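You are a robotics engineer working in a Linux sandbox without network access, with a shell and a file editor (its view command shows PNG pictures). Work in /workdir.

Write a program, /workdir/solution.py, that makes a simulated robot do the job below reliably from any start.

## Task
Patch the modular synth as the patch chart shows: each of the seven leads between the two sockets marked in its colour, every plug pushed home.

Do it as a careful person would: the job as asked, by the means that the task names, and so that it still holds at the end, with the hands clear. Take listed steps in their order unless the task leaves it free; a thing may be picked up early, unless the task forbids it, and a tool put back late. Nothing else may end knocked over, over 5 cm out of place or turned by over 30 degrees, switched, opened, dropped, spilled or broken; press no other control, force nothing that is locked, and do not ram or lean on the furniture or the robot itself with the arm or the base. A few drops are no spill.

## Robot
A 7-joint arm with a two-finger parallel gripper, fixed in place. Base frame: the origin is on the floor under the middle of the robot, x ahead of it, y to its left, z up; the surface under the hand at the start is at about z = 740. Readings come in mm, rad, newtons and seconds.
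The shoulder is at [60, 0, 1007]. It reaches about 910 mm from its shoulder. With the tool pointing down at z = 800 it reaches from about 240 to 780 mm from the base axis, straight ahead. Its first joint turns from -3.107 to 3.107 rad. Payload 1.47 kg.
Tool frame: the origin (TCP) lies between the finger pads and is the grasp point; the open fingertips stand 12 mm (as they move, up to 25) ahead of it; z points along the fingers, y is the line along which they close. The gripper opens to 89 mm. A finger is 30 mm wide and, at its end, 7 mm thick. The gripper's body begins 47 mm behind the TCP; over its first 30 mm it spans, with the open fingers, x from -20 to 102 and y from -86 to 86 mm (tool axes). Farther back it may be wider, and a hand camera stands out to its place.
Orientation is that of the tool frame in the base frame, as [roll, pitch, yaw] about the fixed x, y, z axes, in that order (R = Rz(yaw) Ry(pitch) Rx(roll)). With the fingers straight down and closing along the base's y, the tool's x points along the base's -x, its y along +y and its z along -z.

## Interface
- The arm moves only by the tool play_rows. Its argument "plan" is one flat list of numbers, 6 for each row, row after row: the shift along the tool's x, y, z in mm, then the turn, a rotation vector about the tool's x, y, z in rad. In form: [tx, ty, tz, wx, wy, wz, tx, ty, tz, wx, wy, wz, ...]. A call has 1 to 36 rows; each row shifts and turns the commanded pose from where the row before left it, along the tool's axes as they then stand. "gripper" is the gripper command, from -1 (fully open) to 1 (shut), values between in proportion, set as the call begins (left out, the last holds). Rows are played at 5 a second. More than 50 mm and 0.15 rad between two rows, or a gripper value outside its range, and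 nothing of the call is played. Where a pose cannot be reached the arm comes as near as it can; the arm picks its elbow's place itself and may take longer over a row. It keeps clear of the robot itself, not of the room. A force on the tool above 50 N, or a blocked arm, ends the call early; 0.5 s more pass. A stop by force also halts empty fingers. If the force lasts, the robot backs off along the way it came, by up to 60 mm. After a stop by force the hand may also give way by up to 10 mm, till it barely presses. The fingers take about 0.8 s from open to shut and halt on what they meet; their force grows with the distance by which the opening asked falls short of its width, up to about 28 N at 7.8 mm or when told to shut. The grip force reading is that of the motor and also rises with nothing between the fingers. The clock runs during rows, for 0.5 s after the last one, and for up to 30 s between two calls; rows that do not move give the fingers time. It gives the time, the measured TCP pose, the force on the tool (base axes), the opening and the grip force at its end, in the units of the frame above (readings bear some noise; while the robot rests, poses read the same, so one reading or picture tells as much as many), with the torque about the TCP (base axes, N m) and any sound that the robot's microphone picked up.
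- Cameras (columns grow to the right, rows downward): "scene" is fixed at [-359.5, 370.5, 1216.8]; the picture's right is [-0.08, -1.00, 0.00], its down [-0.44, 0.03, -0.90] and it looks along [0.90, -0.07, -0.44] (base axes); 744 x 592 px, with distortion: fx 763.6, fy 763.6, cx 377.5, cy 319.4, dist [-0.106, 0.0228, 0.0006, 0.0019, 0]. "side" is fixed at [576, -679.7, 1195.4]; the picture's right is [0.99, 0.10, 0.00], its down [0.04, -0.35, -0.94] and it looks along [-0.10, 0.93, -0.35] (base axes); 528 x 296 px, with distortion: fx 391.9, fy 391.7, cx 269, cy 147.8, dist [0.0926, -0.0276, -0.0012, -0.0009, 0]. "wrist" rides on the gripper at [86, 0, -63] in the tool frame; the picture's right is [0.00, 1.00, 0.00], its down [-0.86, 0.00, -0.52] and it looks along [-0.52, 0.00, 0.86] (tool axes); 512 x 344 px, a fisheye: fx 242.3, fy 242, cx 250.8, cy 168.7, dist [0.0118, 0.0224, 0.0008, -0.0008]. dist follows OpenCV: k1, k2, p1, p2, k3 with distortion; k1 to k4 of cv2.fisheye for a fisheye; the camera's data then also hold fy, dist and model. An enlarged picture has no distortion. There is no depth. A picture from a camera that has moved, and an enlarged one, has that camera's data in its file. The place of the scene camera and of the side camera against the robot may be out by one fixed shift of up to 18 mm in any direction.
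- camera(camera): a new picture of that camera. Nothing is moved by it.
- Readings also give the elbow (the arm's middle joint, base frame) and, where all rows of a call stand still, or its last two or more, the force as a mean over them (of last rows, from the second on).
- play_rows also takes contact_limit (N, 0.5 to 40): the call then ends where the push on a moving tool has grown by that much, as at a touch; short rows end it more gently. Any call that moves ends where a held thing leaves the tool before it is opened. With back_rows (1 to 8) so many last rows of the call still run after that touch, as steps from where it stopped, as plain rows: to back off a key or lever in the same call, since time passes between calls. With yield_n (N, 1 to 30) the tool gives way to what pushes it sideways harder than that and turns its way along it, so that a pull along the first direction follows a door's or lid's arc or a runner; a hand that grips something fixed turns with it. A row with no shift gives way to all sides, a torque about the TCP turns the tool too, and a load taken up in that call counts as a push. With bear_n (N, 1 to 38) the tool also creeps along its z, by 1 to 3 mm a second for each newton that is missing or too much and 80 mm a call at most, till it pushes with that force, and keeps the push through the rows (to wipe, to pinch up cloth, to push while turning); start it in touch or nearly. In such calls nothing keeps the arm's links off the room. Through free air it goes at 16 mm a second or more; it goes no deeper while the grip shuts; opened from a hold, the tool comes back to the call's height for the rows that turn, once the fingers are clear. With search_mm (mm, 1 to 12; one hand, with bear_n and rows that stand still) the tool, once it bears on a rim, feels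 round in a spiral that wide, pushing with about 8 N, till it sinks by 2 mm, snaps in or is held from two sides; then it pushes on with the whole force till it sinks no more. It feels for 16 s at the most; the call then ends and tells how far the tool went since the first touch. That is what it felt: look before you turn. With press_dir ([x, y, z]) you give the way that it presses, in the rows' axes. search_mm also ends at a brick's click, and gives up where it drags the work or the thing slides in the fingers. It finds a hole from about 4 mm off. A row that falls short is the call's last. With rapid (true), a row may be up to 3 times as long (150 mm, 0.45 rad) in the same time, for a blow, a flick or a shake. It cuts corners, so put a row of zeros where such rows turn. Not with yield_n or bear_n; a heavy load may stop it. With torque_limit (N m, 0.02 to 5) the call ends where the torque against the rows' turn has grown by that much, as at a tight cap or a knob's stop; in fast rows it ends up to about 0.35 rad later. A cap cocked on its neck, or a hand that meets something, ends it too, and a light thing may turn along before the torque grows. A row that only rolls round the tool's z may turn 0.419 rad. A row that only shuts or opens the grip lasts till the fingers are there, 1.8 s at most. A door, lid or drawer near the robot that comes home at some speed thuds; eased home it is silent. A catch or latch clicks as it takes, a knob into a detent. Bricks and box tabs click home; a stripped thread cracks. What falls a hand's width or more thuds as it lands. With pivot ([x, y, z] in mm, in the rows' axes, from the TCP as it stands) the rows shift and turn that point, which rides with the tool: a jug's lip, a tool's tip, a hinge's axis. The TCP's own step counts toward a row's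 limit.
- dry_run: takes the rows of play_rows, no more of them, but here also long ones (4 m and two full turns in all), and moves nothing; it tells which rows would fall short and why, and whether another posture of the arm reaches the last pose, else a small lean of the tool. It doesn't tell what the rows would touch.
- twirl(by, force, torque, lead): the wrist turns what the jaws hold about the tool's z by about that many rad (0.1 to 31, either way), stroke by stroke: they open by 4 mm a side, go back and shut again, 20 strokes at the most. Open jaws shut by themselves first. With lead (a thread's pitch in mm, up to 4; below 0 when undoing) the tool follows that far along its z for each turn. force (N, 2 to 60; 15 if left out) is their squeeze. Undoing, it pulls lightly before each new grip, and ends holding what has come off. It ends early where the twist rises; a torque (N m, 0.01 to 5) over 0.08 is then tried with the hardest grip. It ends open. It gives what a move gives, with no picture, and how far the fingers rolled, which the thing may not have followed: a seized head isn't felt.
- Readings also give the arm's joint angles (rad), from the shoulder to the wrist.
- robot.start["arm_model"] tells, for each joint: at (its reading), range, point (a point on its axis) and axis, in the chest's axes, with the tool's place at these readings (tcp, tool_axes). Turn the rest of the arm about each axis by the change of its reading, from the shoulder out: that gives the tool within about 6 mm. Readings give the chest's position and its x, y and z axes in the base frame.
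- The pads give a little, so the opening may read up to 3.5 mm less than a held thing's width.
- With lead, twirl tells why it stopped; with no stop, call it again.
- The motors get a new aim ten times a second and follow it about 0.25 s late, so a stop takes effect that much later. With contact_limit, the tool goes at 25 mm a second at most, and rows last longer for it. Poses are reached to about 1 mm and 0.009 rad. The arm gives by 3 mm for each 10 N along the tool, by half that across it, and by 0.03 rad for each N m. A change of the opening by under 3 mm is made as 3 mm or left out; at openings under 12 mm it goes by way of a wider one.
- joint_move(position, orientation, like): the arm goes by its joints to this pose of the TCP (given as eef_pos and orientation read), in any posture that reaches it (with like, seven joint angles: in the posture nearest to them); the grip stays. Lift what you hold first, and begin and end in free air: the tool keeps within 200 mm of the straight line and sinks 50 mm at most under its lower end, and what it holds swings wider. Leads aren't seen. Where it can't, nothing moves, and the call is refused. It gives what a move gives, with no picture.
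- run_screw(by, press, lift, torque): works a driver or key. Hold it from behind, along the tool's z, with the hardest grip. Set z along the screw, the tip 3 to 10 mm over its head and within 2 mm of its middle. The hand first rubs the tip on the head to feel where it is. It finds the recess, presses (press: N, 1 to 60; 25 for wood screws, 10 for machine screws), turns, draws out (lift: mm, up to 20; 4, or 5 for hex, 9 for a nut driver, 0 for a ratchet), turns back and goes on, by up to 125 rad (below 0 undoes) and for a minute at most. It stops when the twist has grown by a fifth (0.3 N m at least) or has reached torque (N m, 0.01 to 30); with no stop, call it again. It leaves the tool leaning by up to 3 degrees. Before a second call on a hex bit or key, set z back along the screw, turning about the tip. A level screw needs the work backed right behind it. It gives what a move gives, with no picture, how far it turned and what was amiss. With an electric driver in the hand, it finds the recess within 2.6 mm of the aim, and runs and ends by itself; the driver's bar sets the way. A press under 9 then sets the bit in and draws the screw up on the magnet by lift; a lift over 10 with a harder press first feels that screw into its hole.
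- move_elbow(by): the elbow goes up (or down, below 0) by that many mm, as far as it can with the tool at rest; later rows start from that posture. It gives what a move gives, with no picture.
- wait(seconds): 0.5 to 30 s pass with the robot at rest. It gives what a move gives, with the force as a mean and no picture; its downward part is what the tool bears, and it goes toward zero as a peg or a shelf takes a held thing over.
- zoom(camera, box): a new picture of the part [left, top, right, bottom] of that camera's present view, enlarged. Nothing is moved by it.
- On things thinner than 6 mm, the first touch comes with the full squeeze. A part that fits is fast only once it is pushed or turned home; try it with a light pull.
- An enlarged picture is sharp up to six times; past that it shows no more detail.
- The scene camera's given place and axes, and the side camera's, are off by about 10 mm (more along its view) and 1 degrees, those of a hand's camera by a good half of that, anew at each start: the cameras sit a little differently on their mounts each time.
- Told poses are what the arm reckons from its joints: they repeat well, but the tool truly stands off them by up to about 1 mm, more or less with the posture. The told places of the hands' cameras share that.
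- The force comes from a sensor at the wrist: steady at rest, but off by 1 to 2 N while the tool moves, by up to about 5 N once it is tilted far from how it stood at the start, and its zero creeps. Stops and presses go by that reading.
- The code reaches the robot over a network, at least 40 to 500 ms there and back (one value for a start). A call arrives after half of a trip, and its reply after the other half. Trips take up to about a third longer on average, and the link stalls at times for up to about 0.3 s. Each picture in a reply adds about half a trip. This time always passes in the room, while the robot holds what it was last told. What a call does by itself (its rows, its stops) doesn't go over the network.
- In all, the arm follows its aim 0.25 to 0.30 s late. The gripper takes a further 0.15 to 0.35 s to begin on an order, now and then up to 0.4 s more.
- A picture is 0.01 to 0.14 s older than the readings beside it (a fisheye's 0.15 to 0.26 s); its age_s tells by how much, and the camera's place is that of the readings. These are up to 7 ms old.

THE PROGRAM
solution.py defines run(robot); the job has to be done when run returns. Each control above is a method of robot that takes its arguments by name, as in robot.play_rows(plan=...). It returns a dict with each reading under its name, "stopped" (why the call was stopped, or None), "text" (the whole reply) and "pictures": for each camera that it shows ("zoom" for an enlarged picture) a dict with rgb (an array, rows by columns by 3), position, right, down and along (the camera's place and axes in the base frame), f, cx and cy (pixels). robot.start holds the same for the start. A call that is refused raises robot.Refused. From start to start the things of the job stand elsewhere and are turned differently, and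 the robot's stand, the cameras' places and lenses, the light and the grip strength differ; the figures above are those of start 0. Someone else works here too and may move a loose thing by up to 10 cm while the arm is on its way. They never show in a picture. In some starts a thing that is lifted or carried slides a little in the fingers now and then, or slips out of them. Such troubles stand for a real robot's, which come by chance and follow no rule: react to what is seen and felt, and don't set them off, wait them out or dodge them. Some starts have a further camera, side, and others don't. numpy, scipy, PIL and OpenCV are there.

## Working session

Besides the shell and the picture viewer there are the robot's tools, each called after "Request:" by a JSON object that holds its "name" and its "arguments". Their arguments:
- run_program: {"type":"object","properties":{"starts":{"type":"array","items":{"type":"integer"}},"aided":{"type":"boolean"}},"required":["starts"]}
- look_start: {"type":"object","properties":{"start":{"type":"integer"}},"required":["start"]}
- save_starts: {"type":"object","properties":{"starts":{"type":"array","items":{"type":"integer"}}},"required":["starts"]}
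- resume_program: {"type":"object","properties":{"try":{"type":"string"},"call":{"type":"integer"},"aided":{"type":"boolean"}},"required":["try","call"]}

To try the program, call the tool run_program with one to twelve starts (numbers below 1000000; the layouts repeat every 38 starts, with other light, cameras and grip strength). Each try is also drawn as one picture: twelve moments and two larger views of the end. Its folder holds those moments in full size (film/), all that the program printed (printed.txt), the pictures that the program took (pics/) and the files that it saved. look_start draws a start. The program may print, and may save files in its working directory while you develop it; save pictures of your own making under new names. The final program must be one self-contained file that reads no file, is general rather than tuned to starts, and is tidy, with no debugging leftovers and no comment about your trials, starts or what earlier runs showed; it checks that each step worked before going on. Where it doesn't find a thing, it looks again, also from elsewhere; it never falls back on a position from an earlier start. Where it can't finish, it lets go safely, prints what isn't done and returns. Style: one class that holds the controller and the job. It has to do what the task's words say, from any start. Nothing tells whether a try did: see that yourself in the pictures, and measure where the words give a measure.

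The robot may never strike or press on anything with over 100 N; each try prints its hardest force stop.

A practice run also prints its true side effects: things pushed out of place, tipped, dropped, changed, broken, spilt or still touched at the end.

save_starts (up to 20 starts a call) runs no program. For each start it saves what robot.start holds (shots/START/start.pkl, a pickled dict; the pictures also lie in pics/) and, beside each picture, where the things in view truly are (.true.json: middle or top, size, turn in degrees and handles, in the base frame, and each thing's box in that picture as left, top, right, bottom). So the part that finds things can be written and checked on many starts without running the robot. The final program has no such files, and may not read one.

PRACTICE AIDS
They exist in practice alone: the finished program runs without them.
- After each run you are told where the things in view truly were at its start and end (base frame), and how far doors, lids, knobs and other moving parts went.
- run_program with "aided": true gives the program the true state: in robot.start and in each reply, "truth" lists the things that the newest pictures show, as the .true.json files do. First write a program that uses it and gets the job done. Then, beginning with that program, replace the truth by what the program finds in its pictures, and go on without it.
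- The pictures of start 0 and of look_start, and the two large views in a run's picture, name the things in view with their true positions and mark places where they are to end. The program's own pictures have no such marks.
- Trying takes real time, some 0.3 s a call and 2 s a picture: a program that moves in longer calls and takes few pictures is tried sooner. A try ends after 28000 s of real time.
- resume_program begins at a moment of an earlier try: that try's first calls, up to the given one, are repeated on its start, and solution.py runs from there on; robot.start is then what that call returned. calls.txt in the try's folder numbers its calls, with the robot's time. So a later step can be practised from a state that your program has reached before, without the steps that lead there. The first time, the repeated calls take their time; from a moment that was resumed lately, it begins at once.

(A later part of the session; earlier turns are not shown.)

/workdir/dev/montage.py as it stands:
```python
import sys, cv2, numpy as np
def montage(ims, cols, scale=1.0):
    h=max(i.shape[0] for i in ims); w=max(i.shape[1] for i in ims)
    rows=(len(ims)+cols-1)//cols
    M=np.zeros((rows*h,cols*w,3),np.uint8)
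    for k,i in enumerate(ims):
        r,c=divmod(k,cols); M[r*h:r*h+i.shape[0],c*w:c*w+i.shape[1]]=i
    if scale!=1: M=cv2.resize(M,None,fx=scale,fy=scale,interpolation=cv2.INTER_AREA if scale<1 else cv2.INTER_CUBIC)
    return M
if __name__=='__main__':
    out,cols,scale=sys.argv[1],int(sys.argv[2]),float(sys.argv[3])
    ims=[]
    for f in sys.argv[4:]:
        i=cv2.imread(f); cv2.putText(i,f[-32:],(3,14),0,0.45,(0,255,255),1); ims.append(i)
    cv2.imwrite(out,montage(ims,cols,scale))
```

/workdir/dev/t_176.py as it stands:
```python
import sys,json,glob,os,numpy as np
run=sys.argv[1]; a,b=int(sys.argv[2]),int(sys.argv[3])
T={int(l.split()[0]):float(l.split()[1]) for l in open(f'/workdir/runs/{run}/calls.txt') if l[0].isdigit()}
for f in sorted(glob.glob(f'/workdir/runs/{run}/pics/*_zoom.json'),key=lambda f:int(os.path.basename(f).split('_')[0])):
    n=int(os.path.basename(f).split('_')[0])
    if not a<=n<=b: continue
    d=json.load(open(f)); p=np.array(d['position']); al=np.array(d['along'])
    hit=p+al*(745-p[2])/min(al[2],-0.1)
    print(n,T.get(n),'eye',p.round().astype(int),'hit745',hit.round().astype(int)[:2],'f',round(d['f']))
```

View /workdir/runs/067_start153/film.png

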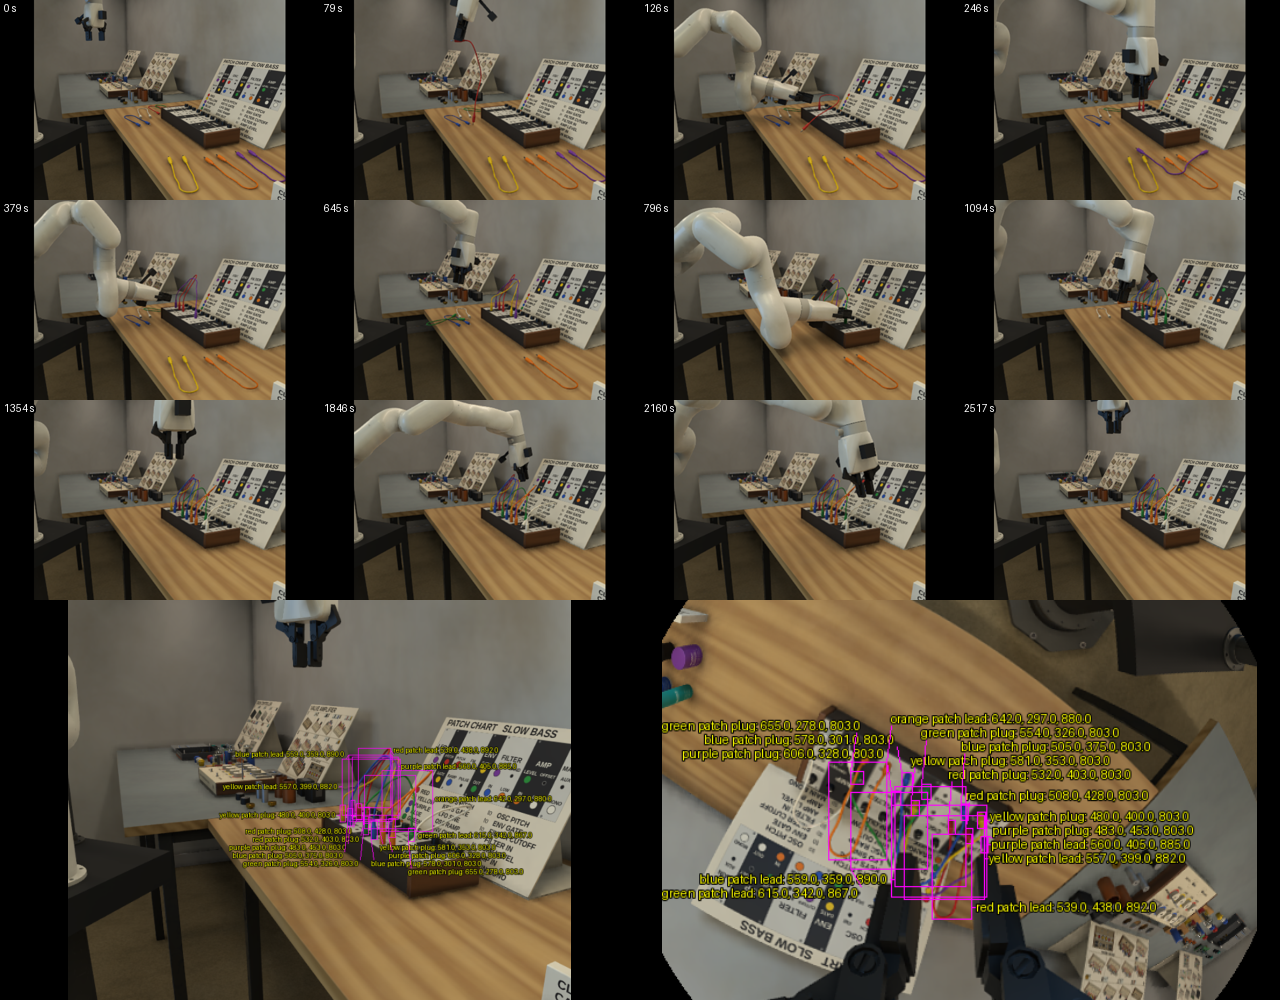

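```bash
cd /workdir; python3 dev/t_176.py 067_start153 900 1200 | head -70; ls runs/067_start153/pics | grep png | awk -F_ '{print $1}' | sort -n | tail -12 | tr '\n' ' '; cat dev/verify.py
```

```text
916 1316.0 eye [ 541  376 1085] hit745 [562 231] f 286
919 1319.0 eye [ 666  302 1079] hit745 [472 356] f 286
923 1322.8 eye [ 553  161 1043] hit745 [466 141] f 429
926 1328.2 eye [ 435  200 1000] hit745 [519  92] f 428
929 1331.7 eye [568 214 916] hit745 [524 210] f 966
932 1335.6 eye [584 218 870] hit745 [549 214] f 688
936 1339.9 eye [587 218 975] hit745 [524 211] f 1342
943 1348.4 eye [608 182 950] hit745 [743 318] f 1342
945 1352.1 eye [607 182 938] hit745 [736 309] f 1184
946 1353.8 eye [607 182 938] hit745 [736 309] f 1342
950 1357.9 eye [610 181 922] hit745 [729 299] f 1342
952 1363.0 eye [609 181 922] hit745 [727 299] f 1342
960 1375.8 eye [ 514  316 1085] hit745 [530 271] f 287
963 1377.7 eye [ 514  316 1085] hit745 [530 271] f 285
966 1384.4 eye [ 577  237 1020] hit745 [598 178] f 430
969 1390.1 eye [586 124 983] hit745 [600 266] f 427
972 1393.9 eye [482 242 950] hit745 [715 163] f 426
975 1397.7 eye [ 442  268 1025] hit745 [552 130] f 430
978 1400.6 eye [ 585  267 1012] hit745 [471 152] f 426
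981 1404.1 eye [ 483  141 1012] hit745 [464 226] f 430
984 1406.4 eye [ 520  229 1139] hit745 [399 217] f 294
987 1409.7 eye [ 398  529 1139] hit745 [301 456] f 294
990 1416.2 eye [ 792  128 1140] hit745 [681  86] f 296
993 1420.1 eye [ 585  605 1032] hit745 [596 499] f 430
996 1425.2 eye [491 548 985] hit745 [697 550] f 427
999 1431.7 eye [492 547 985] hit745 [698 549] f 426
1002 1437.2 eye [ 368  499 1122] hit745 [590 439] f 292
1005 1441.0 eye [ 600  312 1112] hit745 [750 120] f 294
1008 1444.0 eye [ 215  417 1133] hit745 [381 412] f 294
1012 1449.7 eye [ 551  112 1122] hit745 [713 -48] f 294
1015 1456.4 eye [ 661  194 1002] hit745 [853  83] f 429
1018 1461.5 eye [ 799  153 1016] hit745 [722 127] f 429
1021 1465.1 eye [704  57 987] hit745 [808 225] f 427
1024 1469.6 eye [ 827  245 1036] hit745 [742 223] f 429
1028 1475.6 eye [695 169 978] hit745 [875 307] f 427
1031 1479.5 eye [730 302 996] hit745 [833 171] f 428
1035 1485.1 eye [ 628  216 1055] hit745 [580  33] f 388
1038 1489.2 eye [ 547   76 1060] hit745 [534 150] f 388
1041 1491.9 eye [ 683   57 1049] hit745 [573 225] f 386
1046 1499.5 eye [ 603  314 1092] hit745 [493 305] f 284
1049 1502.3 eye [ 602  314 1092] hit745 [493 304] f 284
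1052 1505.0 eye [ 477  342 1075] hit745 [571 242] f 287
1056 1509.4 eye [ 630  194 1027] hit745 [587 100] f 429
1059 1512.3 eye [570  64 987] hit745 [587 192] f 426
1063 1516.9 eye [498 200 966] hit745 [656  79] f 427
1067 1521.2 eye [ 779   72 1026] hit745 [734 198] f 429
1070 1526.6 eye [669 192 985] hit745 [850  87] f 428
1073 1530.8 eye [ 780  190 1012] hit745 [738  97] f 429
1076 1537.7 eye [ 826  245 1035] hit745 [741 224] f 429
1079 1542.6 eye [695 169 978] hit745 [875 305] f 427
1082 1549.9 eye [730 303 997] hit745 [833 171] f 428
1086 1555.2 eye [ 449  306 1132] hit745 [594 216] f 294
1089 1559.1 eye [ 256  496 1122] hit745 [477 554] f 294
1092 1562.8 eye [ 713  213 1122] hit745 [748  12] f 294
1095 1568.2 eye [ 443  514 1136] hit745 [455 374] f 296
1098 1571.5 eye [ 741  227 1140] hit745 [625 200] f 294
1101 1574.7 eye [ 309  391 1139] hit745 [216 316] f 295
1104 1578.7 eye [ 650   55 1140] hit745 [537   4] f 294
1107 1581.6 eye [ 619  138 1068] hit745 [526 108] f 386
1110 1585.5 eye [ 528   38 1044] hit745 [551 190] f 388
1113 1587.7 eye [ 489  187 1040] hit745 [591  47] f 386
1119 1593.8 eye [ 578  353 1092] hit745 [518 259] f 286
1122 1597.3 eye [ 578  353 1092] hit745 [518 259] f 286
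1125 1600.2 eye [ 524  108 1030] hit745 [442  80] f 431
1128 1605.3 eye [637 130 977] hit745 [431  79] f 429
1131 1610.7 eye [428 165 989] hit745 [531  29] f 429
1134 1614.1 eye [ 377  315 1115] hit745 [521 138] f 292
1137 1617.9 eye [ 282  561 1129] hit745 [396 427] f 294
1140 1620.3 eye [ 794  128 1139] hit745 [682  85] f 294
1144 1627.7 eye [ 607  565 1036] hit745 [549 502] f 432
1986 1987 1988 1989 1990 1991 1992 1993 1994 1995 1996 1999 """verify.py OUT.png RUN... : heights of all plugs from the last slanted close-ups, and crops of orange and white"""
import sys; sys.path.insert(0,'/workdir/dev')
from heights import *
def measure(run):
    synth,mount,grey=calibrate(run); fs=files(run)[-50:-1]
    res={}; crops={}; groups=[]; last=None
    for f in fs:
        v=mounted(load(f),mount)
        if last is None or np.linalg.norm(v.frame.p-last)>3: groups.append([])
        last=v.frame.p; groups[-1].append((f,v))
    bare=set(SOCKETS)-{s for p in PATCH.values() for s in p}; first=synth
    for f in [files(run)[-1]]+[g[0][0] for g in groups][::-1]:
        v=mounted(load(f),mount); found=find_sockets(v,synth,10,bare)
        if len(found)>=4:
            moved,mis=laid_over(np.array([socket_place(s) for s in found]),v.at_height(list(found.values()),synth.p[2]),synth)
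            ends=np.array([[-157,0,0],[157,0,0]]); off=np.linalg.norm(moved.out(ends)-synth.out(ends),axis=1)
            if mis<0.7 and v.rays(np.array(v.rgb.shape[1::-1])/2)[2]<-0.85:
                print(run,'ends moved',off.round(1),'misfit',round(mis,2),len(found))
                if off.max()>1.5: synth=moved
                break
    for g in groups:
        if len(g)<12: continue
        hs={}
        for f,v in g[1:]:
            v.likes=likenesses(v,grey); mid=np.array(v.rgb.shape[1::-1])/2
            c,s=min(((c,s) for c in PATCH for s in PATCH[c]),key=lambda t:np.linalg.norm(v.project(synth.out(socket_place(t[1]))+18*UP)-mid))
            place=synth.out(socket_place(s)); toward=axes(UP,v.frame.p-place)
            p,share=fit_plug([v],c,Plug(place+3*UP,-UP),lambda p:np.r_[((p.p-place)@toward)[:2]/[0.1,1.0],(p.a+UP)/0.004])
            if share>0.7: hs[c,s]=p.p[2]-place[2]
            px=v.project(place+np.outer([-6,14,34],UP)); r=int(0.75*np.linalg.norm(px[2]-px[0]))+12
            d=px[2]-px[0]; ang=np.degrees(np.arctan2(d[0],-d[1]))
            M=cv2.getRotationMatrix2D(tuple(px[1]),ang,100/r); M[:,2]+=np.array([80,100])-px[1]
            im=cv2.warpAffine(v.rgb[...,::-1].copy(),M,(160,200),flags=cv2.INTER_CUBIC)
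            im=np.clip(im*(150/max(60,grey.mean())),0,255).astype(np.uint8)
            crops.setdefault((c,s),[]).append((share,im))
        m=np.median(list(hs.values())) if hs else 0
        for k,h in hs.items(): res.setdefault(k,[]).append(h-m)
    line=run+'  '+'  '.join(f'{c[:3]}{"fb"[s[0]]}{s[1]}:'+('/'.join(f'{h:+.1f}' for h in res.get((c,s),[])) or '?') for c in PATCH for s in PATCH[c])
    return line,crops
if __name__=='__main__':
    with Pool(2) as P: out=P.map(measure,sys.argv[2:])
    rows=[]
    for run,(line,crops) in zip(sys.argv[2:],out):
        print(line); row=[]
        for c,s in [('blue',(0,5))]+[(c,s) for c in('orange','white') for s in PATCH[c]]:
            ims=[im for _,im in sorted(crops.get((c,s),[]),key=lambda t:-t[0])][:2]
            ims+=[np.zeros((200,160,3),np.uint8)]*(2-len(ims))
            for im in ims:
                im=im.copy(); cv2.putText(im,f'{run[9:]} {c[:3]} f{s[1]}',(2,12),0,0.42,(0,255,255),1); row.append(im)
        rows.append(np.hstack(row))
    cv2.imwrite(sys.argv[1],np.vstack(rows))
```

View /tmp/m135.png

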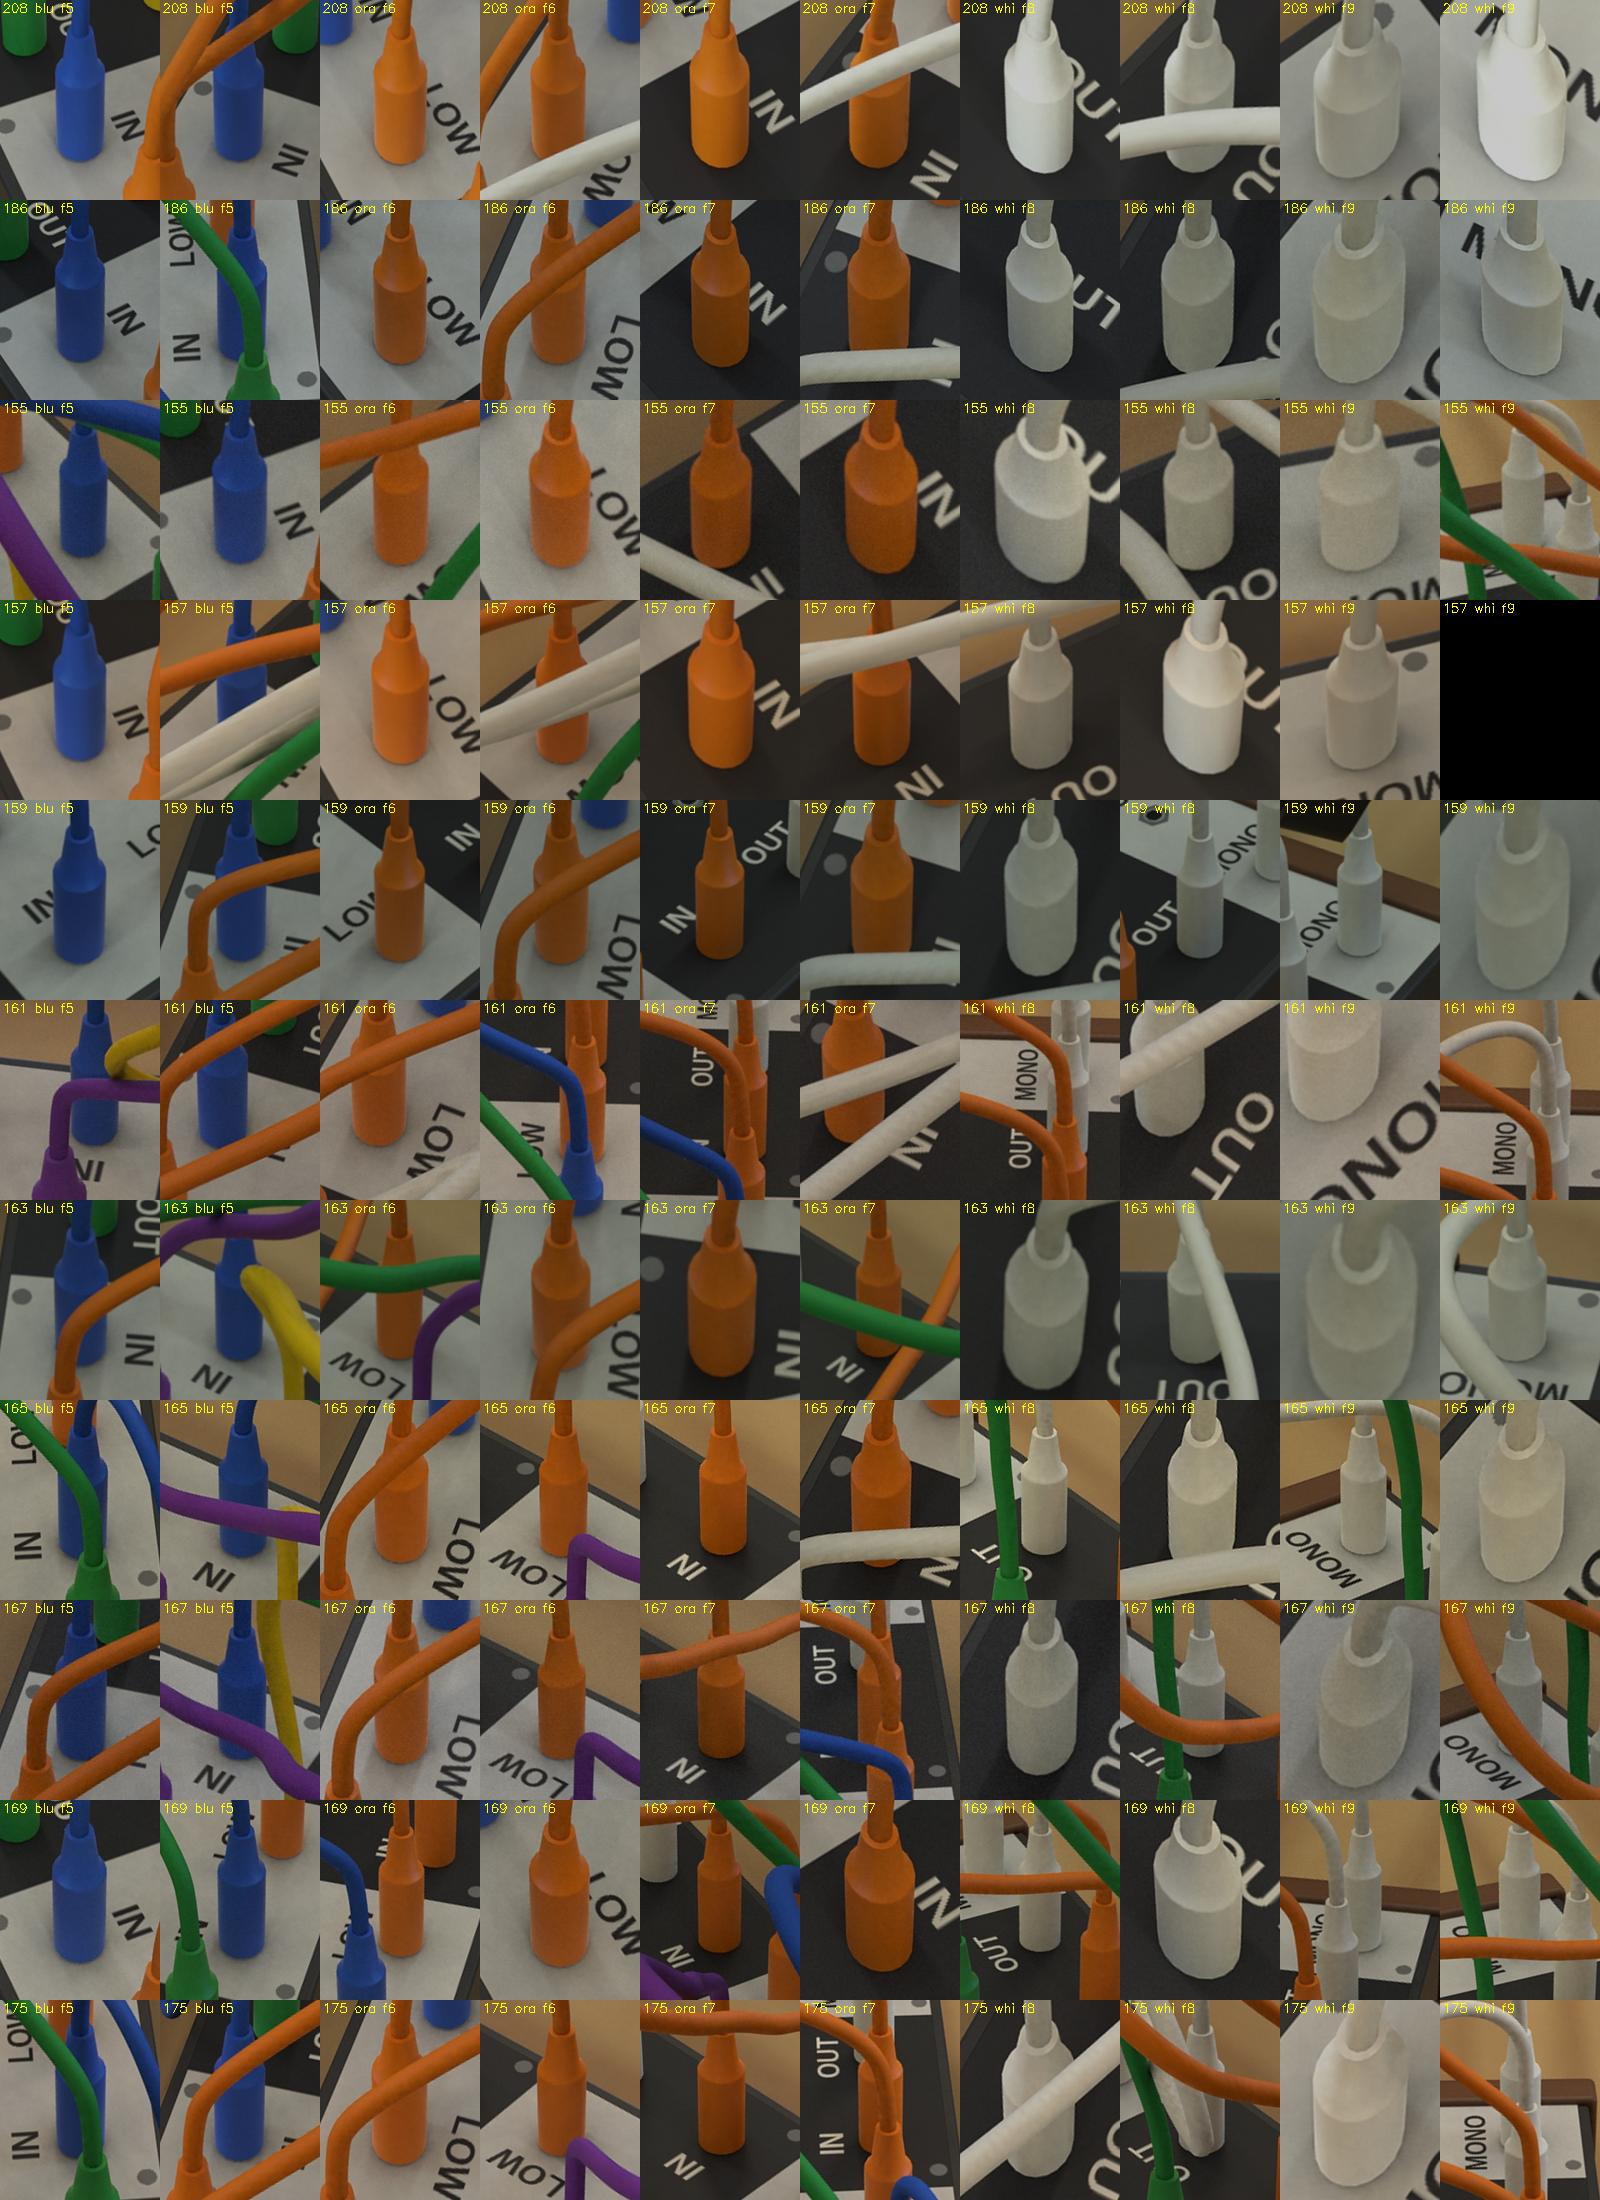

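```bash
cd /workdir; python3 dev/montage.py /tmp/m136.png 4 0.85 $(for n in 919 936 943 945 946 950 952 960 963 966 969 972; do ls runs/067_start153/pics/${n}_zoom.png; done); cat dev/heights.py | head -40; python3 - <<'E'
import glob,os
z=[l.split() for l in open('/workdir/runs/067_start153/calls.txt') if l[0].isdigit()]
zz=[int(l[0]) for l in z if l[-1]=='zoom']
p=sorted(int(os.path.basename(f).split('_')[0]) for f in glob.glob('/workdir/runs/067_start153/pics/*_zoom.png'))
m=dict(zip(p,zz)); print({k:m[k] for k in m if 925<k<970})
print([' '.join(l) for l in z if m[936]<=int(l[0])<=m[963]])
E
```

```text
import sys, glob, json, os, importlib.util
import numpy as np, cv2
from multiprocessing import Pool
spec=importlib.util.spec_from_file_location('F','/workdir/dev/final_047.py'); F=importlib.util.module_from_spec(spec); sys.modules['F']=F; spec.loader.exec_module(F)
from F import *
PATCH={'red':[(1,1),(1,2)],'purple':[(1,0),(1,5)],'yellow':[(0,1),(1,4)],'green':[(0,4),(1,7)],'blue':[(0,2),(0,5)],'orange':[(0,6),(0,7)],'white':[(0,8),(0,9)]}
def load(f):
    d=json.load(open(f[:-4]+'.json')); d['rgb']=cv2.imread(f)[...,::-1].copy(); return View.of(d)
def files(run): return sorted(glob.glob(f'/workdir/runs/{run}/pics/*_zoom.png'),key=lambda f:int(os.path.basename(f).split('_')[0]))
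def calibrate(run):
    fs=files(run); v=load(fs[0])
    j=Patcher.__new__(Patcher); j.mount=np.zeros(6); j.sightings=[]
    for guess in synth_candidates([v],2):
        j.room=Room(guess,None,None)
        if j.sight_synth(v,60): break
    grey=light_grey(v,j.room.synth)
    for f in fs[2:7]: j.sight_synth(mounted(load(f),j.mount),30 if len(j.sightings)<3 else 8)
    return j.room.synth,j.mount,grey
def heights(f,synth,mount,grey,colours):
    v=mounted(load(f),mount); v.likes=likenesses(v,grey)
    bare=set(SOCKETS)-{s for p in PATCH.values() for s in p}
    found=find_sockets(v,synth,5,bare)
    if len(found)>=2:
        places=np.array([socket_place(s) for s in found])
        synth,mis=laid_over(places,v.at_height(list(found.values()),synth.p[2]),synth)
    out={}
    for c in colours:
        for s in PATCH[c]:
            place=synth.out(socket_place(s))
            if not v.holds(v.project(place+np.outer([0,40],UP)),6).all(): continue
            prior=lambda p:np.r_[(p.p-place)[:2]/0.15,(p.a+UP)/0.004]
            fits=[fit_plug([v],c,Plug(place+h*UP,-UP),prior) for h in (0,3,6)]
            p,share=max(fits,key=lambda t:t[1])
            out[c,s]=(p.p[2]-place[2],share,np.degrees(np.arccos(unit(v.frame.p-place)[2])))
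    return out
def show(o): return '  '.join(f'{c[:3]}{"fb"[s[0]]}{s[1]}:{h:+.1f}({q:.2f},{a:.0f})' for (c,s),(h,q,a) in o.items())
def last(run):
    cal=calibrate(run); fs=files(run)
    return run+'\n   '+show(heights(fs[-1],*cal,list(PATCH)))
if __name__=='__main__':
{926: 863, 929: 866, 932: 869, 936: 873, 943: 880, 945: 882, 946: 883, 950: 887, 952: 889, 960: 896, 963: 899, 966: 902, 969: 905}
['873 1261.4 s zoom', '874 1262.4 s play_rows', '875 1264.4 s joint_move', '876 1266.3 s joint_move', '877 1268.4 s joint_move', '878 1269.8 s joint_move', '879 1271.2 s play_rows', '880 1271.3 s zoom', '881 1272.6 s play_rows', '882 1272.7 s zoom', '883 1272.8 s zoom', '884 1274.2 s play_rows', '885 1276.5 s play_rows', '886 1279.0 s play_rows', '887 1279.0 s zoom', '888 1280.9 s play_rows', '889 1281.0 s zoom', '890 1282.1 s play_rows', '891 1283.9 s play_rows', '892 1285.8 s play_rows', '893 1286.8 s play_rows', '894 1289.5 s joint_move', '895 1290.3 s play_rows', '896 1290.3 s zoom', '897 1291.7 s joint_move', '898 1292.5 s play_rows', '899 1292.5 s zoom']
```

View /tmp/m136.png

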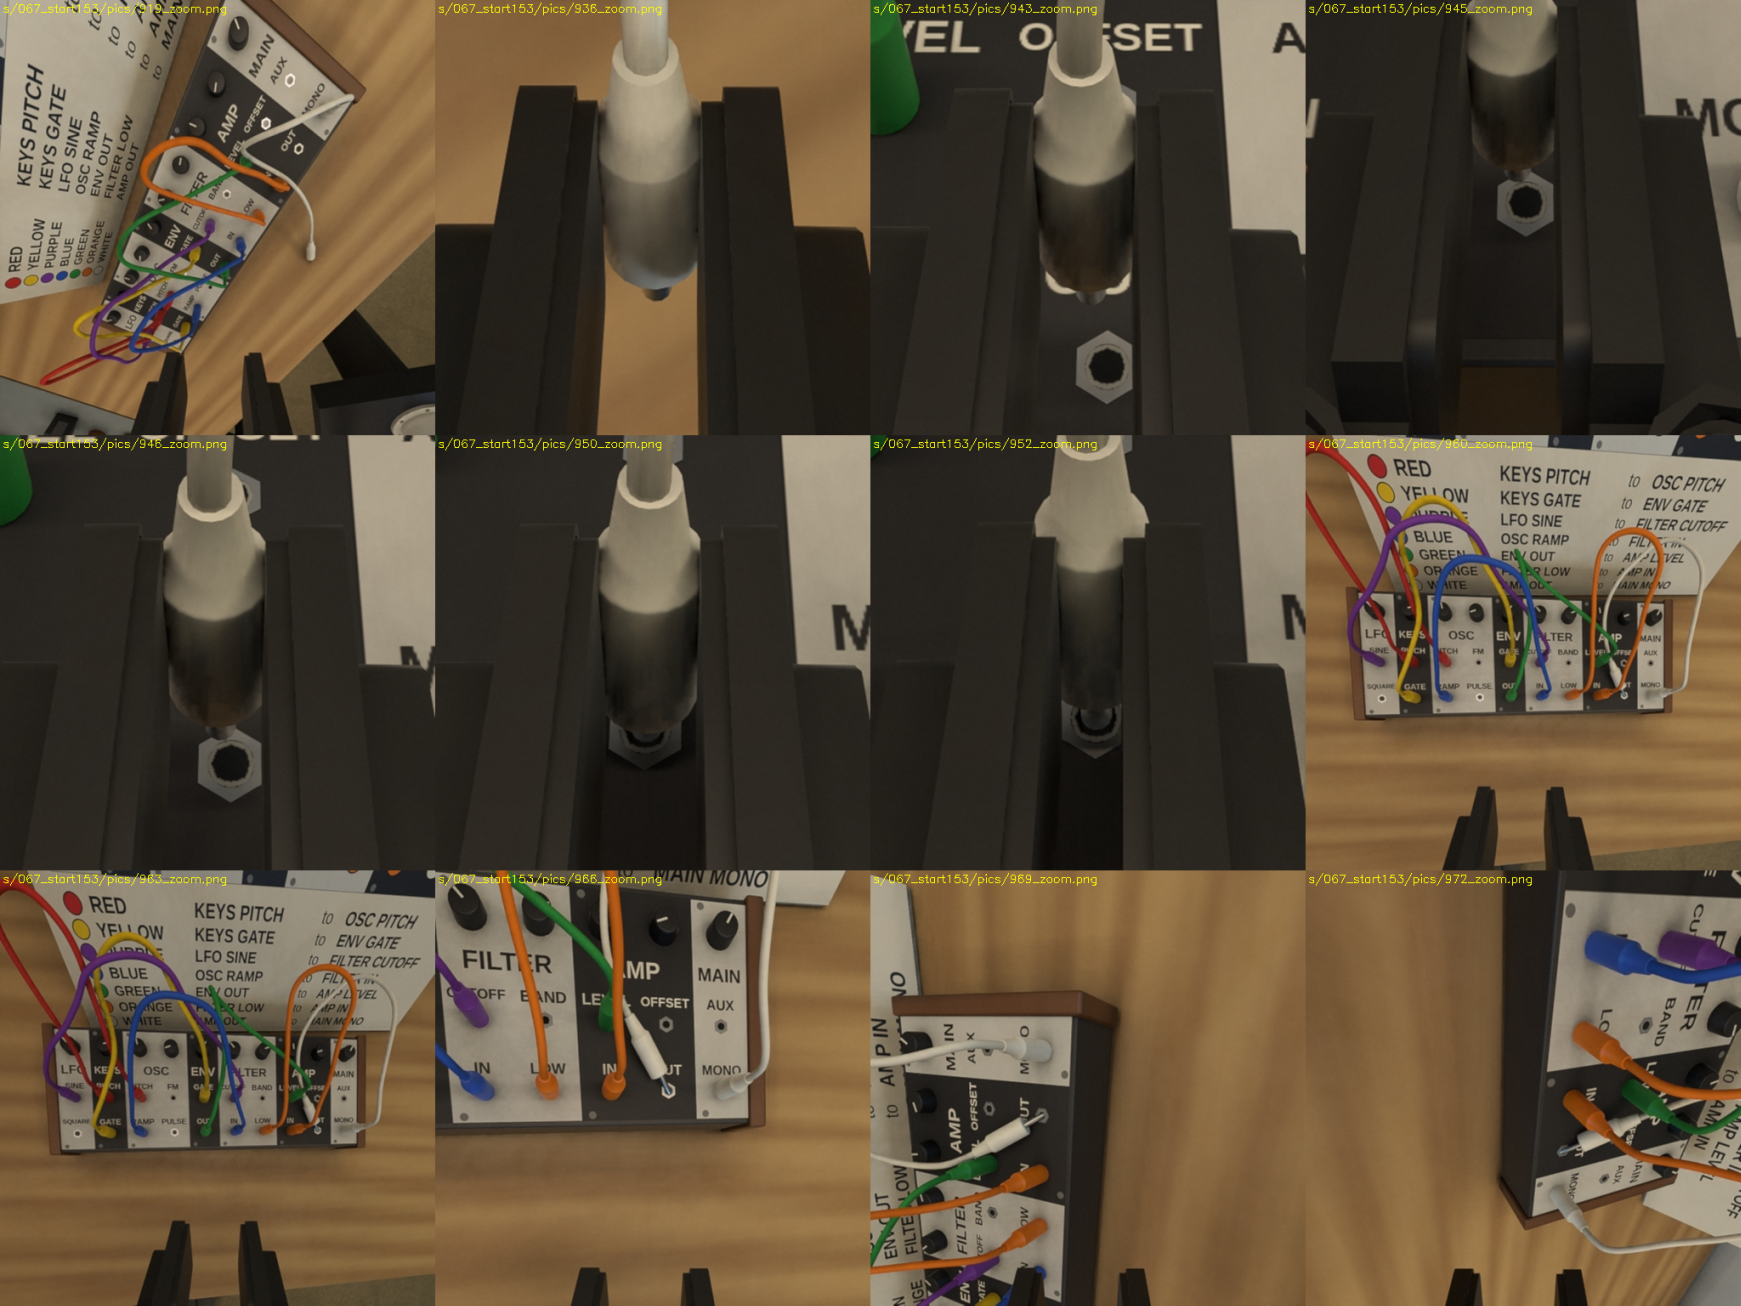

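```bash
cd /workdir; cat dev/t62.py; echo ----; cat dev/t63.py; echo ----; cat src/30_plugs.py
```

```text
import sys; sys.path.insert(0,'/workdir/dev')
from off import *
j=make('058_start176'); syn=j.room.synth
j.room.plugs=tuple(s for c in PATCH if c!='white' for s in PATCH[c])
for ns in ((37,41,45),(1163,1166,1170)):
    for n in ns:
        view=j.v(n)
        for level in (TABLE,TABLE+PANEL_HEIGHT):
            for score,plug in guess_plugs([view],'white',[level+BARREL_RADIUS],[0.0],6):
                hidden = j.room.hides(view.frame.p, plug.middle)
                on_top = j.room.distance(plug.middle[None] - UP * 20, plug.middle)[0] < 10
                if score>0.3: print(n,level,round(score,2),syn.into(plug.middle).round(),'loose',j.is_loose('white',plug),'hid',hidden,'top',on_top)
        print(n,'thick',syn.into(view.at_height(thick_spots(view,'white',12),TABLE+5))[:,:2].round().astype(int).tolist())
    feed(j,ns); j.survey(); print('hints',[syn.into(h).round() for h in j.hints['white']])
for ns in ((1140,1143),(1173,1176,1179),(1182,1185,1188)):
    feed(j,ns); found=j.plugs_near('white',None)
    print(ns,[(syn.into(p.middle).round(),p.a) for p,_ in found])
views=[j.v(n) for n in (1146,1149,1152)]
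pts,ways=cord_points(views,'white'); print(len(pts)); 
feed(j,(1140,1143)); found=j.plugs_near('white',None); target=found[0][0].behind(52); print(target)
for k in np.argsort(np.linalg.norm(pts-target,axis=1))[:40:3]:
    point,way=pts[k],ways[k]
    tips = point * [1, 1, 0] + UP * max(point[2] - 8, TABLE + 1); R=leaning(bearing_of(way),0); pose=Frame(tips - R[:, 2] * CORNER[2], R)
    print(point,way,round(np.linalg.norm(point-target)),'under',round(underfoot(views,pose),2))
----
import sys,time; sys.path.insert(0,'/workdir/dev')
from off import *
from montage import montage
j=make('058_start176'); syn=j.room.synth
j.room.plugs=tuple(s for c in PATCH if c!='white' for s in PATCH[c])
ims=[]
for n in (37,41,45,1163,1166,1170,1173,1182,1214):
    v=j.v(n); t=time.time(); m=~j.room.pale_parts(v); dt=time.time()-t
    im=v.rgb[...,::-1].copy(); im[~m]=im[~m]*[0.4,0.4,1]; im[(v.likes['white']*m)>0.5]=(0,255,0); ims.append(im)
print(dt, v.likes['white'].dtype)
cv2.imwrite('/tmp/m124.png',montage(ims,3,0.8))
for ns in ((37,41,45),(1163,1166,1170)):
    feed(j,ns); j.survey(); print('hints',[syn.into(h).round() for h in j.hints['white']])
for ns in ((1140,1143),(1173,1176,1179),(1182,1185,1188),(1223,1226,1229)):
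    feed(j,ns); found=j.plugs_near('white',None)
    print(ns,[(syn.into(p.middle).round(),p.a) for p,_ in found])
feed(j,(1140,1143)); found=j.plugs_near('white',None); target=found[0][0].behind(52)
feed(j,(1146,1149,1152))
def tr(pose,*a,**k): print('pinch at',pose.p,pose.R[:,2],k); raise Failed('x')
j.travel=tr; t=time.time()
try: j.pinch_cord('white',target)
except Failed: print(time.time()-t)
j.room.plugs=tuple(s for c in ('red','purple','yellow','green') for s in PATCH[c])+((0,5),)
feed(j,(649,652)); found=j.plugs_near('blue',None); plug,grip=j.best_grips('blue',found)[0]
j.tool=grip.on(plug); j.held=plug.into(j.tool); j.grip=grip; j.tool=j.tool.shifted(UP*100)
for _ in range(6):
    s=j.handy_spots('blue')[0]; j.laid.append(s); print(P(s),round(np.linalg.norm(s.back-j.anchor('blue'))),j.awkwardness([PLUGGING[0].on(s)],GAP+12))
----


# ---------------------------------------------------------------- seeing plugs

@dataclass
class Plug:
    """The middle of a barrel's front shoulder, and the way its pin points."""
    p: np.ndarray
    a: np.ndarray

    def behind(self, length):
        return self.p - np.multiply.outer(length, self.a)

    @property
    def middle(self):
        return self.behind(BARREL_LENGTH / 2)

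    @property
    def tip(self):
        return self.behind(-PIN_LENGTH)

    @property
    def back(self):
        return self.behind(PLUG_BACK)

    @property
    def bottom(self):
        """The height of its lowest point, on the barrel or at the pin's tip."""
        barrel = self.behind([CHAMFER, BARREL_LENGTH])[:, 2].min() - BARREL_RADIUS * np.hypot(*self.a[:2])
        return min(barrel, self.behind(PIN_RADIUS - PIN_LENGTH)[2] - PIN_RADIUS)

    @property
    def on_table(self):
        """Whether it rests on the table, level or tipped a little by its cord."""
        return bool(abs(self.bottom - TABLE) < 3 and -0.3 < self.a[2] < 0.17)

    def distance(self, point):
        """How far a point is from its axis, between shoulder and back."""
        return np.linalg.norm(self.behind(np.clip((self.p - point) @ self.a, 0, PLUG_BACK)) - point)

    def out_of(self, frame):
        return Plug(frame.out(self.p), frame.R @ self.a)

    def into(self, frame):
        return Plug(frame.into(self.p), self.a @ frame.R)


def tint(rgb):
    """Shares of red and blue in a colour, and, counting less, its brightness."""
    rgb = np.asarray(rgb, np.float32)
    total = rgb.sum(-1)
    return np.stack([rgb[..., 0] / total, rgb[..., 2] / total, 0.09 * np.log(total)], -1)


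def likenesses(view, grey):
    """For each lead and pixel, 1 if it has the lead's colour, and 0 if another explains it better."""
    seen = tint((cv2.GaussianBlur(view.rgb.astype(np.float32), (0, 0), 0.7) + 2) / grey) - tint(WOOD)
    square = np.einsum("ijk,ijk->ij", seen, seen)
    shares, distances = [], []
    for way in tint([*COLOURS.values(), CHEEK, BLACK]) - tint(WOOD):
        shares.append(seen @ way / (way @ way))
        nearest = np.clip(shares[-1], 0.55, 1.25)
        distances.append(np.sqrt(np.abs(square + (way @ way) * nearest * (nearest - 2 * shares[-1]))))
    likes = {}
    for k, colour in enumerate(COLOURS):
        margin = np.min(distances[:k] + distances[k + 1:], 0) - distances[k]
        likes[colour] = np.clip(2.5 * shares[k] - 0.7, 0, 1) * np.clip(0.6 + margin / 0.03, 0, 1)
    return likes


def plug_scores(view, colour, places, ways):
    """How much the view looks like a plug (up to 1) with its shoulder at each place."""
    side = unit(np.cross(ways, places - view.frame.p))
    score = 1.0
    for coloured, weight, along, across in (
            (True, 0.7, (2, 7, 12, 17, 22), (-3.5,)), (True, 0.7, (2, 7, 12, 17, 22), (3.5,)),
            (True, 0.6, (27, 31, 35, 40), (0,)), (False, 0.8, (2, 9, 16, 23), (-8, 8)),
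            (False, 0.6, (33, 40), (-5, 5)), (False, 0.8, (-3.5, -8), (-3.2, 3.2))):
        s, w = (ticks.reshape(-1, 1) for ticks in np.meshgrid(along, across))
        values, valid = view.sample(places[:, None] - s * ways[:, None] + w * side[:, None], view.likes[colour])
        score = score * (1 - weight * np.where(valid, 1 - values if coloured else values, 0.5).mean(1))
    return score


def thick_spots(view, colour, count):
    """Pixels at which the colour lies as thick as on a barrel."""
    like = view.likes[colour]
    middle = view.rays(np.array(like.shape[::-1]) / 2)
    scale = view.focal[0] * max(-middle[2], 0.3) / (view.frame.p[2] - TABLE)
    spots = cv2.GaussianBlur(like, (0, 0), 3.5 * scale) - 0.8 * cv2.GaussianBlur(like, (0, 0), 10 * scale)
    rows, columns = np.nonzero((spots == ndimage.maximum_filter(spots, int(14 * scale) | 1)) & (spots > 0.22))
    return np.column_stack([columns, rows])[np.argsort(-spots[rows, columns])[:count]]


def way_of(bearing, pitch):
    return np.stack([np.cos(bearing) * np.cos(pitch), np.sin(bearing) * np.cos(pitch), np.sin(pitch)], -1)


def guess_plugs(views, colour, heights, pitches, count=10):
    """Plugs seen in the first view, as (score in all views, plug), best first.

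    Their barrels' middles are sought at these heights, and their pins at these pitches.
    """
    grid = np.stack(np.meshgrid(heights, np.radians(np.arange(0, 360, 15)), pitches, [-5, 0, 5], [0]), -1)
    spread = np.array([3.0 * (len(heights) > 1), 0.12, 0.15 * (len(pitches) > 1), 2.5, 1.5])
    random, eye, found = np.random.default_rng(0), views[0].frame.p, []
    for ray in views[0].rays(thick_spots(views[0], colour, count)):
        trials = grid.reshape(-1, 5)
        for shrink in (1, 0.7, 0.4, 0.25, 0):
            height, bearing, pitch, ahead, aside = trials.T
            ways = way_of(bearing, pitch)
            places = (eye + np.outer((height - eye[2]) / min(ray[2], -0.1), ray)
                      + (BARREL_LENGTH / 2 + ahead[:, None]) * ways
                      + aside[:, None] * way_of(bearing + np.pi / 2, 0 * pitch))
            scores = np.prod([plug_scores(view, colour, places, ways) for view in views], 0)
            best = np.argsort(-scores)[:5]
            trials = np.repeat(trials[best], 60, 0) + random.normal(size=(300, 5)) * spread * shrink
        found.append((scores[best[0]] ** (1 / len(views)), Plug(places[best[0]], ways[best[0]])))
    kept = []
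    for score, plug in sorted(found, key=lambda pair: -pair[0]):
        if all(np.linalg.norm(np.cross(plug.middle - other.middle, unit(other.middle - view.frame.p))) > 8
               for (_, other), view in product(kept, views)):
            kept.append((score, plug))
    return kept


def outline(plug, eye):
    """Points on a plug's outline as seen from the eye, and points 1 mm outside."""
    sight = unit(plug.p - eye)
    side = unit(np.cross(plug.a, sight))
    facing, beyond = plug.a @ sight, np.cross(side, plug.a)
    along = np.r_[np.linspace(2, 22, 9), 24.5, 25.0, 29, 32, 34.5]
    radii, further = (np.interp(s, *PROFILE)[:, None] for s in (along, along + 0.1))
    taper = (further - radii) / 0.1
    rolled = np.clip(-taper * facing / np.sqrt(1.001 - facing ** 2), -0.8, 0.8)
    points, normals = [], []
    for sign in (1, -1):
        spokes = rolled * beyond + sign * np.sqrt(1 - rolled ** 2) * side
        points.append(plug.behind(along) + radii * spokes)
        normals.append(unit(spokes + taper * plug.a))
    angles = np.radians(np.outer([1, -1], np.linspace(6 if facing > 0 else 30, 60, 5))).reshape(-1, 1)
    spokes = -np.sign(facing) * np.cos(angles) * beyond + np.sin(angles) * side
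    normals.append(unit(np.cos(angles) * np.cross(sight, side) + np.sin(angles) * side * abs(facing)))
    wide = (normals[-1] * (spokes - plug.a)).sum(1, keepdims=True) > 0
    points.append(plug.p + (BARREL_RADIUS - CHAMFER) * spokes + wide * CHAMFER * (spokes - plug.a))
    points = np.vstack(points)
    return points, points + np.vstack(normals)


def edge_offsets(view, colour, plug, reach):
    """How far outside its outline's points a plug's edge is seen (mm), and where one is seen."""
    points, outside = outline(plug, view.frame.p)
    pixel = np.linalg.norm(plug.p - view.frame.p) / view.focal[0]
    step = pixel / 2
    gap = int(max(5, 0.5 / step))
    offsets = np.arange(-int(reach / step) - gap, int(reach / step) + gap + 1) * step
    lines = points[:, None] + offsets[:, None] * (outside - points)[:, None]
    rgb, valid = view.sample(lines, cv2.GaussianBlur(view.rgb.astype(np.float32), (0, 0), 1.0))
    own = view.sample(lines, view.likes[colour])[0]
    slope = np.linalg.norm(np.gradient(rgb, axis=1), axis=-1)[:, gap:-gap]
    strength = slope * own[:, :-2 * gap] * (1 - 0.7 * own[:, 2 * gap:])
    offsets = offsets[gap:-gap]
    peak = offsets[(strength / (1 + (offsets / reach) ** 2)).argmax(1)]
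    weights = slope ** 3 * (np.abs(offsets - peak[:, None]) < 2.2 * pixel) + 1e-9
    return weights @ offsets / weights.sum(1), valid.all(1) & (strength.max(1) > 0.4)


def fit_plug(views, colour, plug, prior=None, reaches=(3.0, 1.5, 0.9)):
    """The plug whose outline fits the views, and the share of its outline that is seen to fit.

    `prior` gives further errors of a plug, in spreads, from what else is known of it.
    """
    guess = plug
    tilt = axes(plug.a, np.cross(plug.a, views[0].frame.p - plug.p))

    def plug_of(x):
        a = unit(tilt @ [0.1 * x[3], 0.1 * x[4], 1.0])
        return Plug(guess.middle + 3 * x[:3] + a * BARREL_LENGTH / 2, a)

    def in_views(x):
        plug = plug_of(x)
        shifts = np.vstack([np.zeros(3), 0.7 * x[5:].reshape(-1, 3)])
        return [Plug(plug.p + shift, plug.a) for shift in shifts]

    def misfits(x, edges):
        parts = []
        for view, plug, (pixels, normals, seen) in zip(views, in_views(x), edges):
            at = view.project(outline(plug, view.frame.p)[0])
            parts.append((((at - pixels) * normals).sum(1))[seen])
        return np.concatenate(parts)

    x = np.zeros(2 + 3 * len(views))
    for reach in reaches:
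        edges = []
        for view, plug in zip(views, in_views(x)):
            offsets, seen = edge_offsets(view, colour, plug, reach)
            at, outside = (view.project(points) for points in outline(plug, view.frame.p))
            scale = np.linalg.norm(outside - at, axis=1, keepdims=True) + 1e-9
            spread = np.hypot(0.35, scale * 0.06 * reach)
            edges.append((at + offsets[:, None] * (outside - at), (outside - at) / scale / spread, seen))
        x = optimize.least_squares(
            lambda x: np.r_[softened(misfits(x, edges)), x * np.where(np.arange(len(x)) < 5, 0.4, 1.0),
                            prior(plug_of(x)) if prior else []], x, max_nfev=12).x
    return plug_of(x), (np.abs(misfits(x, edges)) < 2.5).sum() / sum(len(edge[2]) for edge in edges)


def fit_rims(view, plug, spreads):
    """A held plug, seen from behind, by its three rims; and how plainly these show (from about 0.5 on, well).

    `spreads` tell how well its place along its axis, its place across it and its pitch were known.
    """
    side = unit(np.cross(plug.a, view.frame.p - plug.p))
    near = np.cross(side, plug.a)
    shifts, asides = np.arange(-8, 8.01, 0.08), np.arange(-1.5, 1.51, 0.15)
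    image = cv2.GaussianBlur(np.sqrt(view.rgb.astype(np.float32) + 4), (0, 0), 1.3)
    stations, profiles, places = np.array([CHAMFER, BARREL_LENGTH, PLUG_BACK]), [], []
    for along, radius, arc in zip(stations, np.interp(stations, *PROFILE), (0.9, 0.9, 1.5)):
        angles = np.linspace(-arc, arc, 17)[:, None]
        spokes = np.cos(angles) * near + np.sin(angles) * side
        middles = plug.behind(along) + shifts[:, None, None] * near + asides[:, None] * side
        inner, outer = (view.sample(middles.reshape(-1, 1, 3) + (radius + step) * spokes, image)[0]
                        for step in (-0.15, 0.15))
        contrast = np.linalg.norm(outer - inner, axis=-1).reshape(len(shifts), len(asides), -1)
        strength = np.log1p(contrast / 0.2).mean(-1)
        profiles.append(strength.max(1) - np.median(strength))
        places.append(middles[np.arange(len(shifts)), strength.argmax(1)])
    front, back = np.indices((len(shifts),) * 2)
    rear = np.round(front + (back - front) * (stations[1] - stations[0]) / (stations[2] - stations[0])).astype(int)
    pitch = (shifts[back] - shifts[front]) / PLUG_BACK
    rear_profile = ndimage.maximum_filter1d(profiles[1], 3)
    plain = np.cbrt(np.maximum(0.03, [profiles[0][front], rear_profile[rear], profiles[2][back]]).prod(0))
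    best = (plain / (1 + (pitch / 0.3) ** 2 + (shifts[rear] / 7) ** 2)).argmax()
    picks = front.flat[best], rear.flat[best], back.flat[best]
    seen = [view.project(places[k][pick - 1 + profiles[k][max(pick - 1, 0):pick + 2].argmax()])
            for k, pick in enumerate(picks)]
    scale = np.linalg.norm(plug.p - view.frame.p) / view.focal[0]

    def plug_of(x):
        a = unit(plug.a + x[2] * spreads[2] * near + x[4] * 0.02 * side)
        shift = x[0] * spreads[0] * plug.a + x[1] * spreads[1] * near + x[3] * 0.3 * side
        return Plug(plug.behind(17) + shift + 17 * a, a)

    x = optimize.least_squares(lambda x: np.r_[
        ((view.project(plug_of(x).behind(stations)) - seen) * scale / [0.3, 0.08]).ravel(), x], np.zeros(5)).x
    return plug_of(x), plain.flat[best]


def resting(known):
    """The prior of a plug that rests on the table, pitched about as known but hardly with its pin up."""
    return lambda plug: [(plug.bottom - TABLE) / 0.4, (plug.a[2] - min(known.a[2], 0)) / 0.1, max(plug.a[2], 0) / 0.02]


def near_to(known, eye, depth_spread, angle_spread):
    """The prior of a plug whose distance from the eye and whose direction are about known."""
    return lambda plug: np.r_[(plug.behind(20) - known.behind(20)) @ unit(known.p - eye) / depth_spread,
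                              (plug.a - known.a) / angle_spread]


def standing_height(view, colour, place):
    """How far over a socket's place its plug's shoulder is, as seen from aslant; None if it is not seen well."""
    toward = axes(UP, view.frame.p - place)
    plug, share = fit_plug([view], colour, Plug(place + 3 * UP, -UP),
                           lambda plug: np.r_[((plug.p - place) @ toward)[:2] / [0.1, 1.0], (plug.a + UP) / 0.004])
    return plug.p[2] - place[2] if share > 0.7 else None


def cord_points(views, colour):
    """Points of a lead's cord on which three views agree, and the way that it runs at each."""
    thin = [cv2.morphologyEx(view.likes[colour], cv2.MORPH_TOPHAT, np.ones((25, 25))) for view in views]
    pixels = np.argwhere(cv2.erode(thin[0], np.ones((3, 3))) > 0.5)[:, ::-1]
    if len(pixels) < 20:
        return np.zeros((0, 3)), np.zeros((0, 3))
    rays, eye = views[0].rays(pixels[::len(pixels) // 700 + 1]), views[0].frame.p
    heights = TABLE + np.arange(2, 190, 1.5)
    lines = eye + rays[:, None] * ((heights - eye[2]) / np.minimum(rays[:, 2:], -0.1))[..., None]
    agreement = np.prod([np.multiply(*view.sample(lines, cv2.GaussianBlur(image, (0, 0), 1.5)))
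                         for view, image in zip(views[1:], thin[1:])], 0)
    points = lines[np.arange(len(lines)), agreement.argmax(1)][agreement.max(1) > 0.35]
    middles, ways = [], []
    for point in points[::3]:
        near = points[np.linalg.norm(points - point, axis=1) < 12]
        if len(near) >= 8:
            _, spreads, directions = np.linalg.svd(near - near.mean(0))
            if spreads[0] > 2.5 * spreads[1]:
                middles.append(near.mean(0))
                ways.append(directions[0])
    return np.reshape(middles, (-1, 3)), np.reshape(ways, (-1, 3))
```

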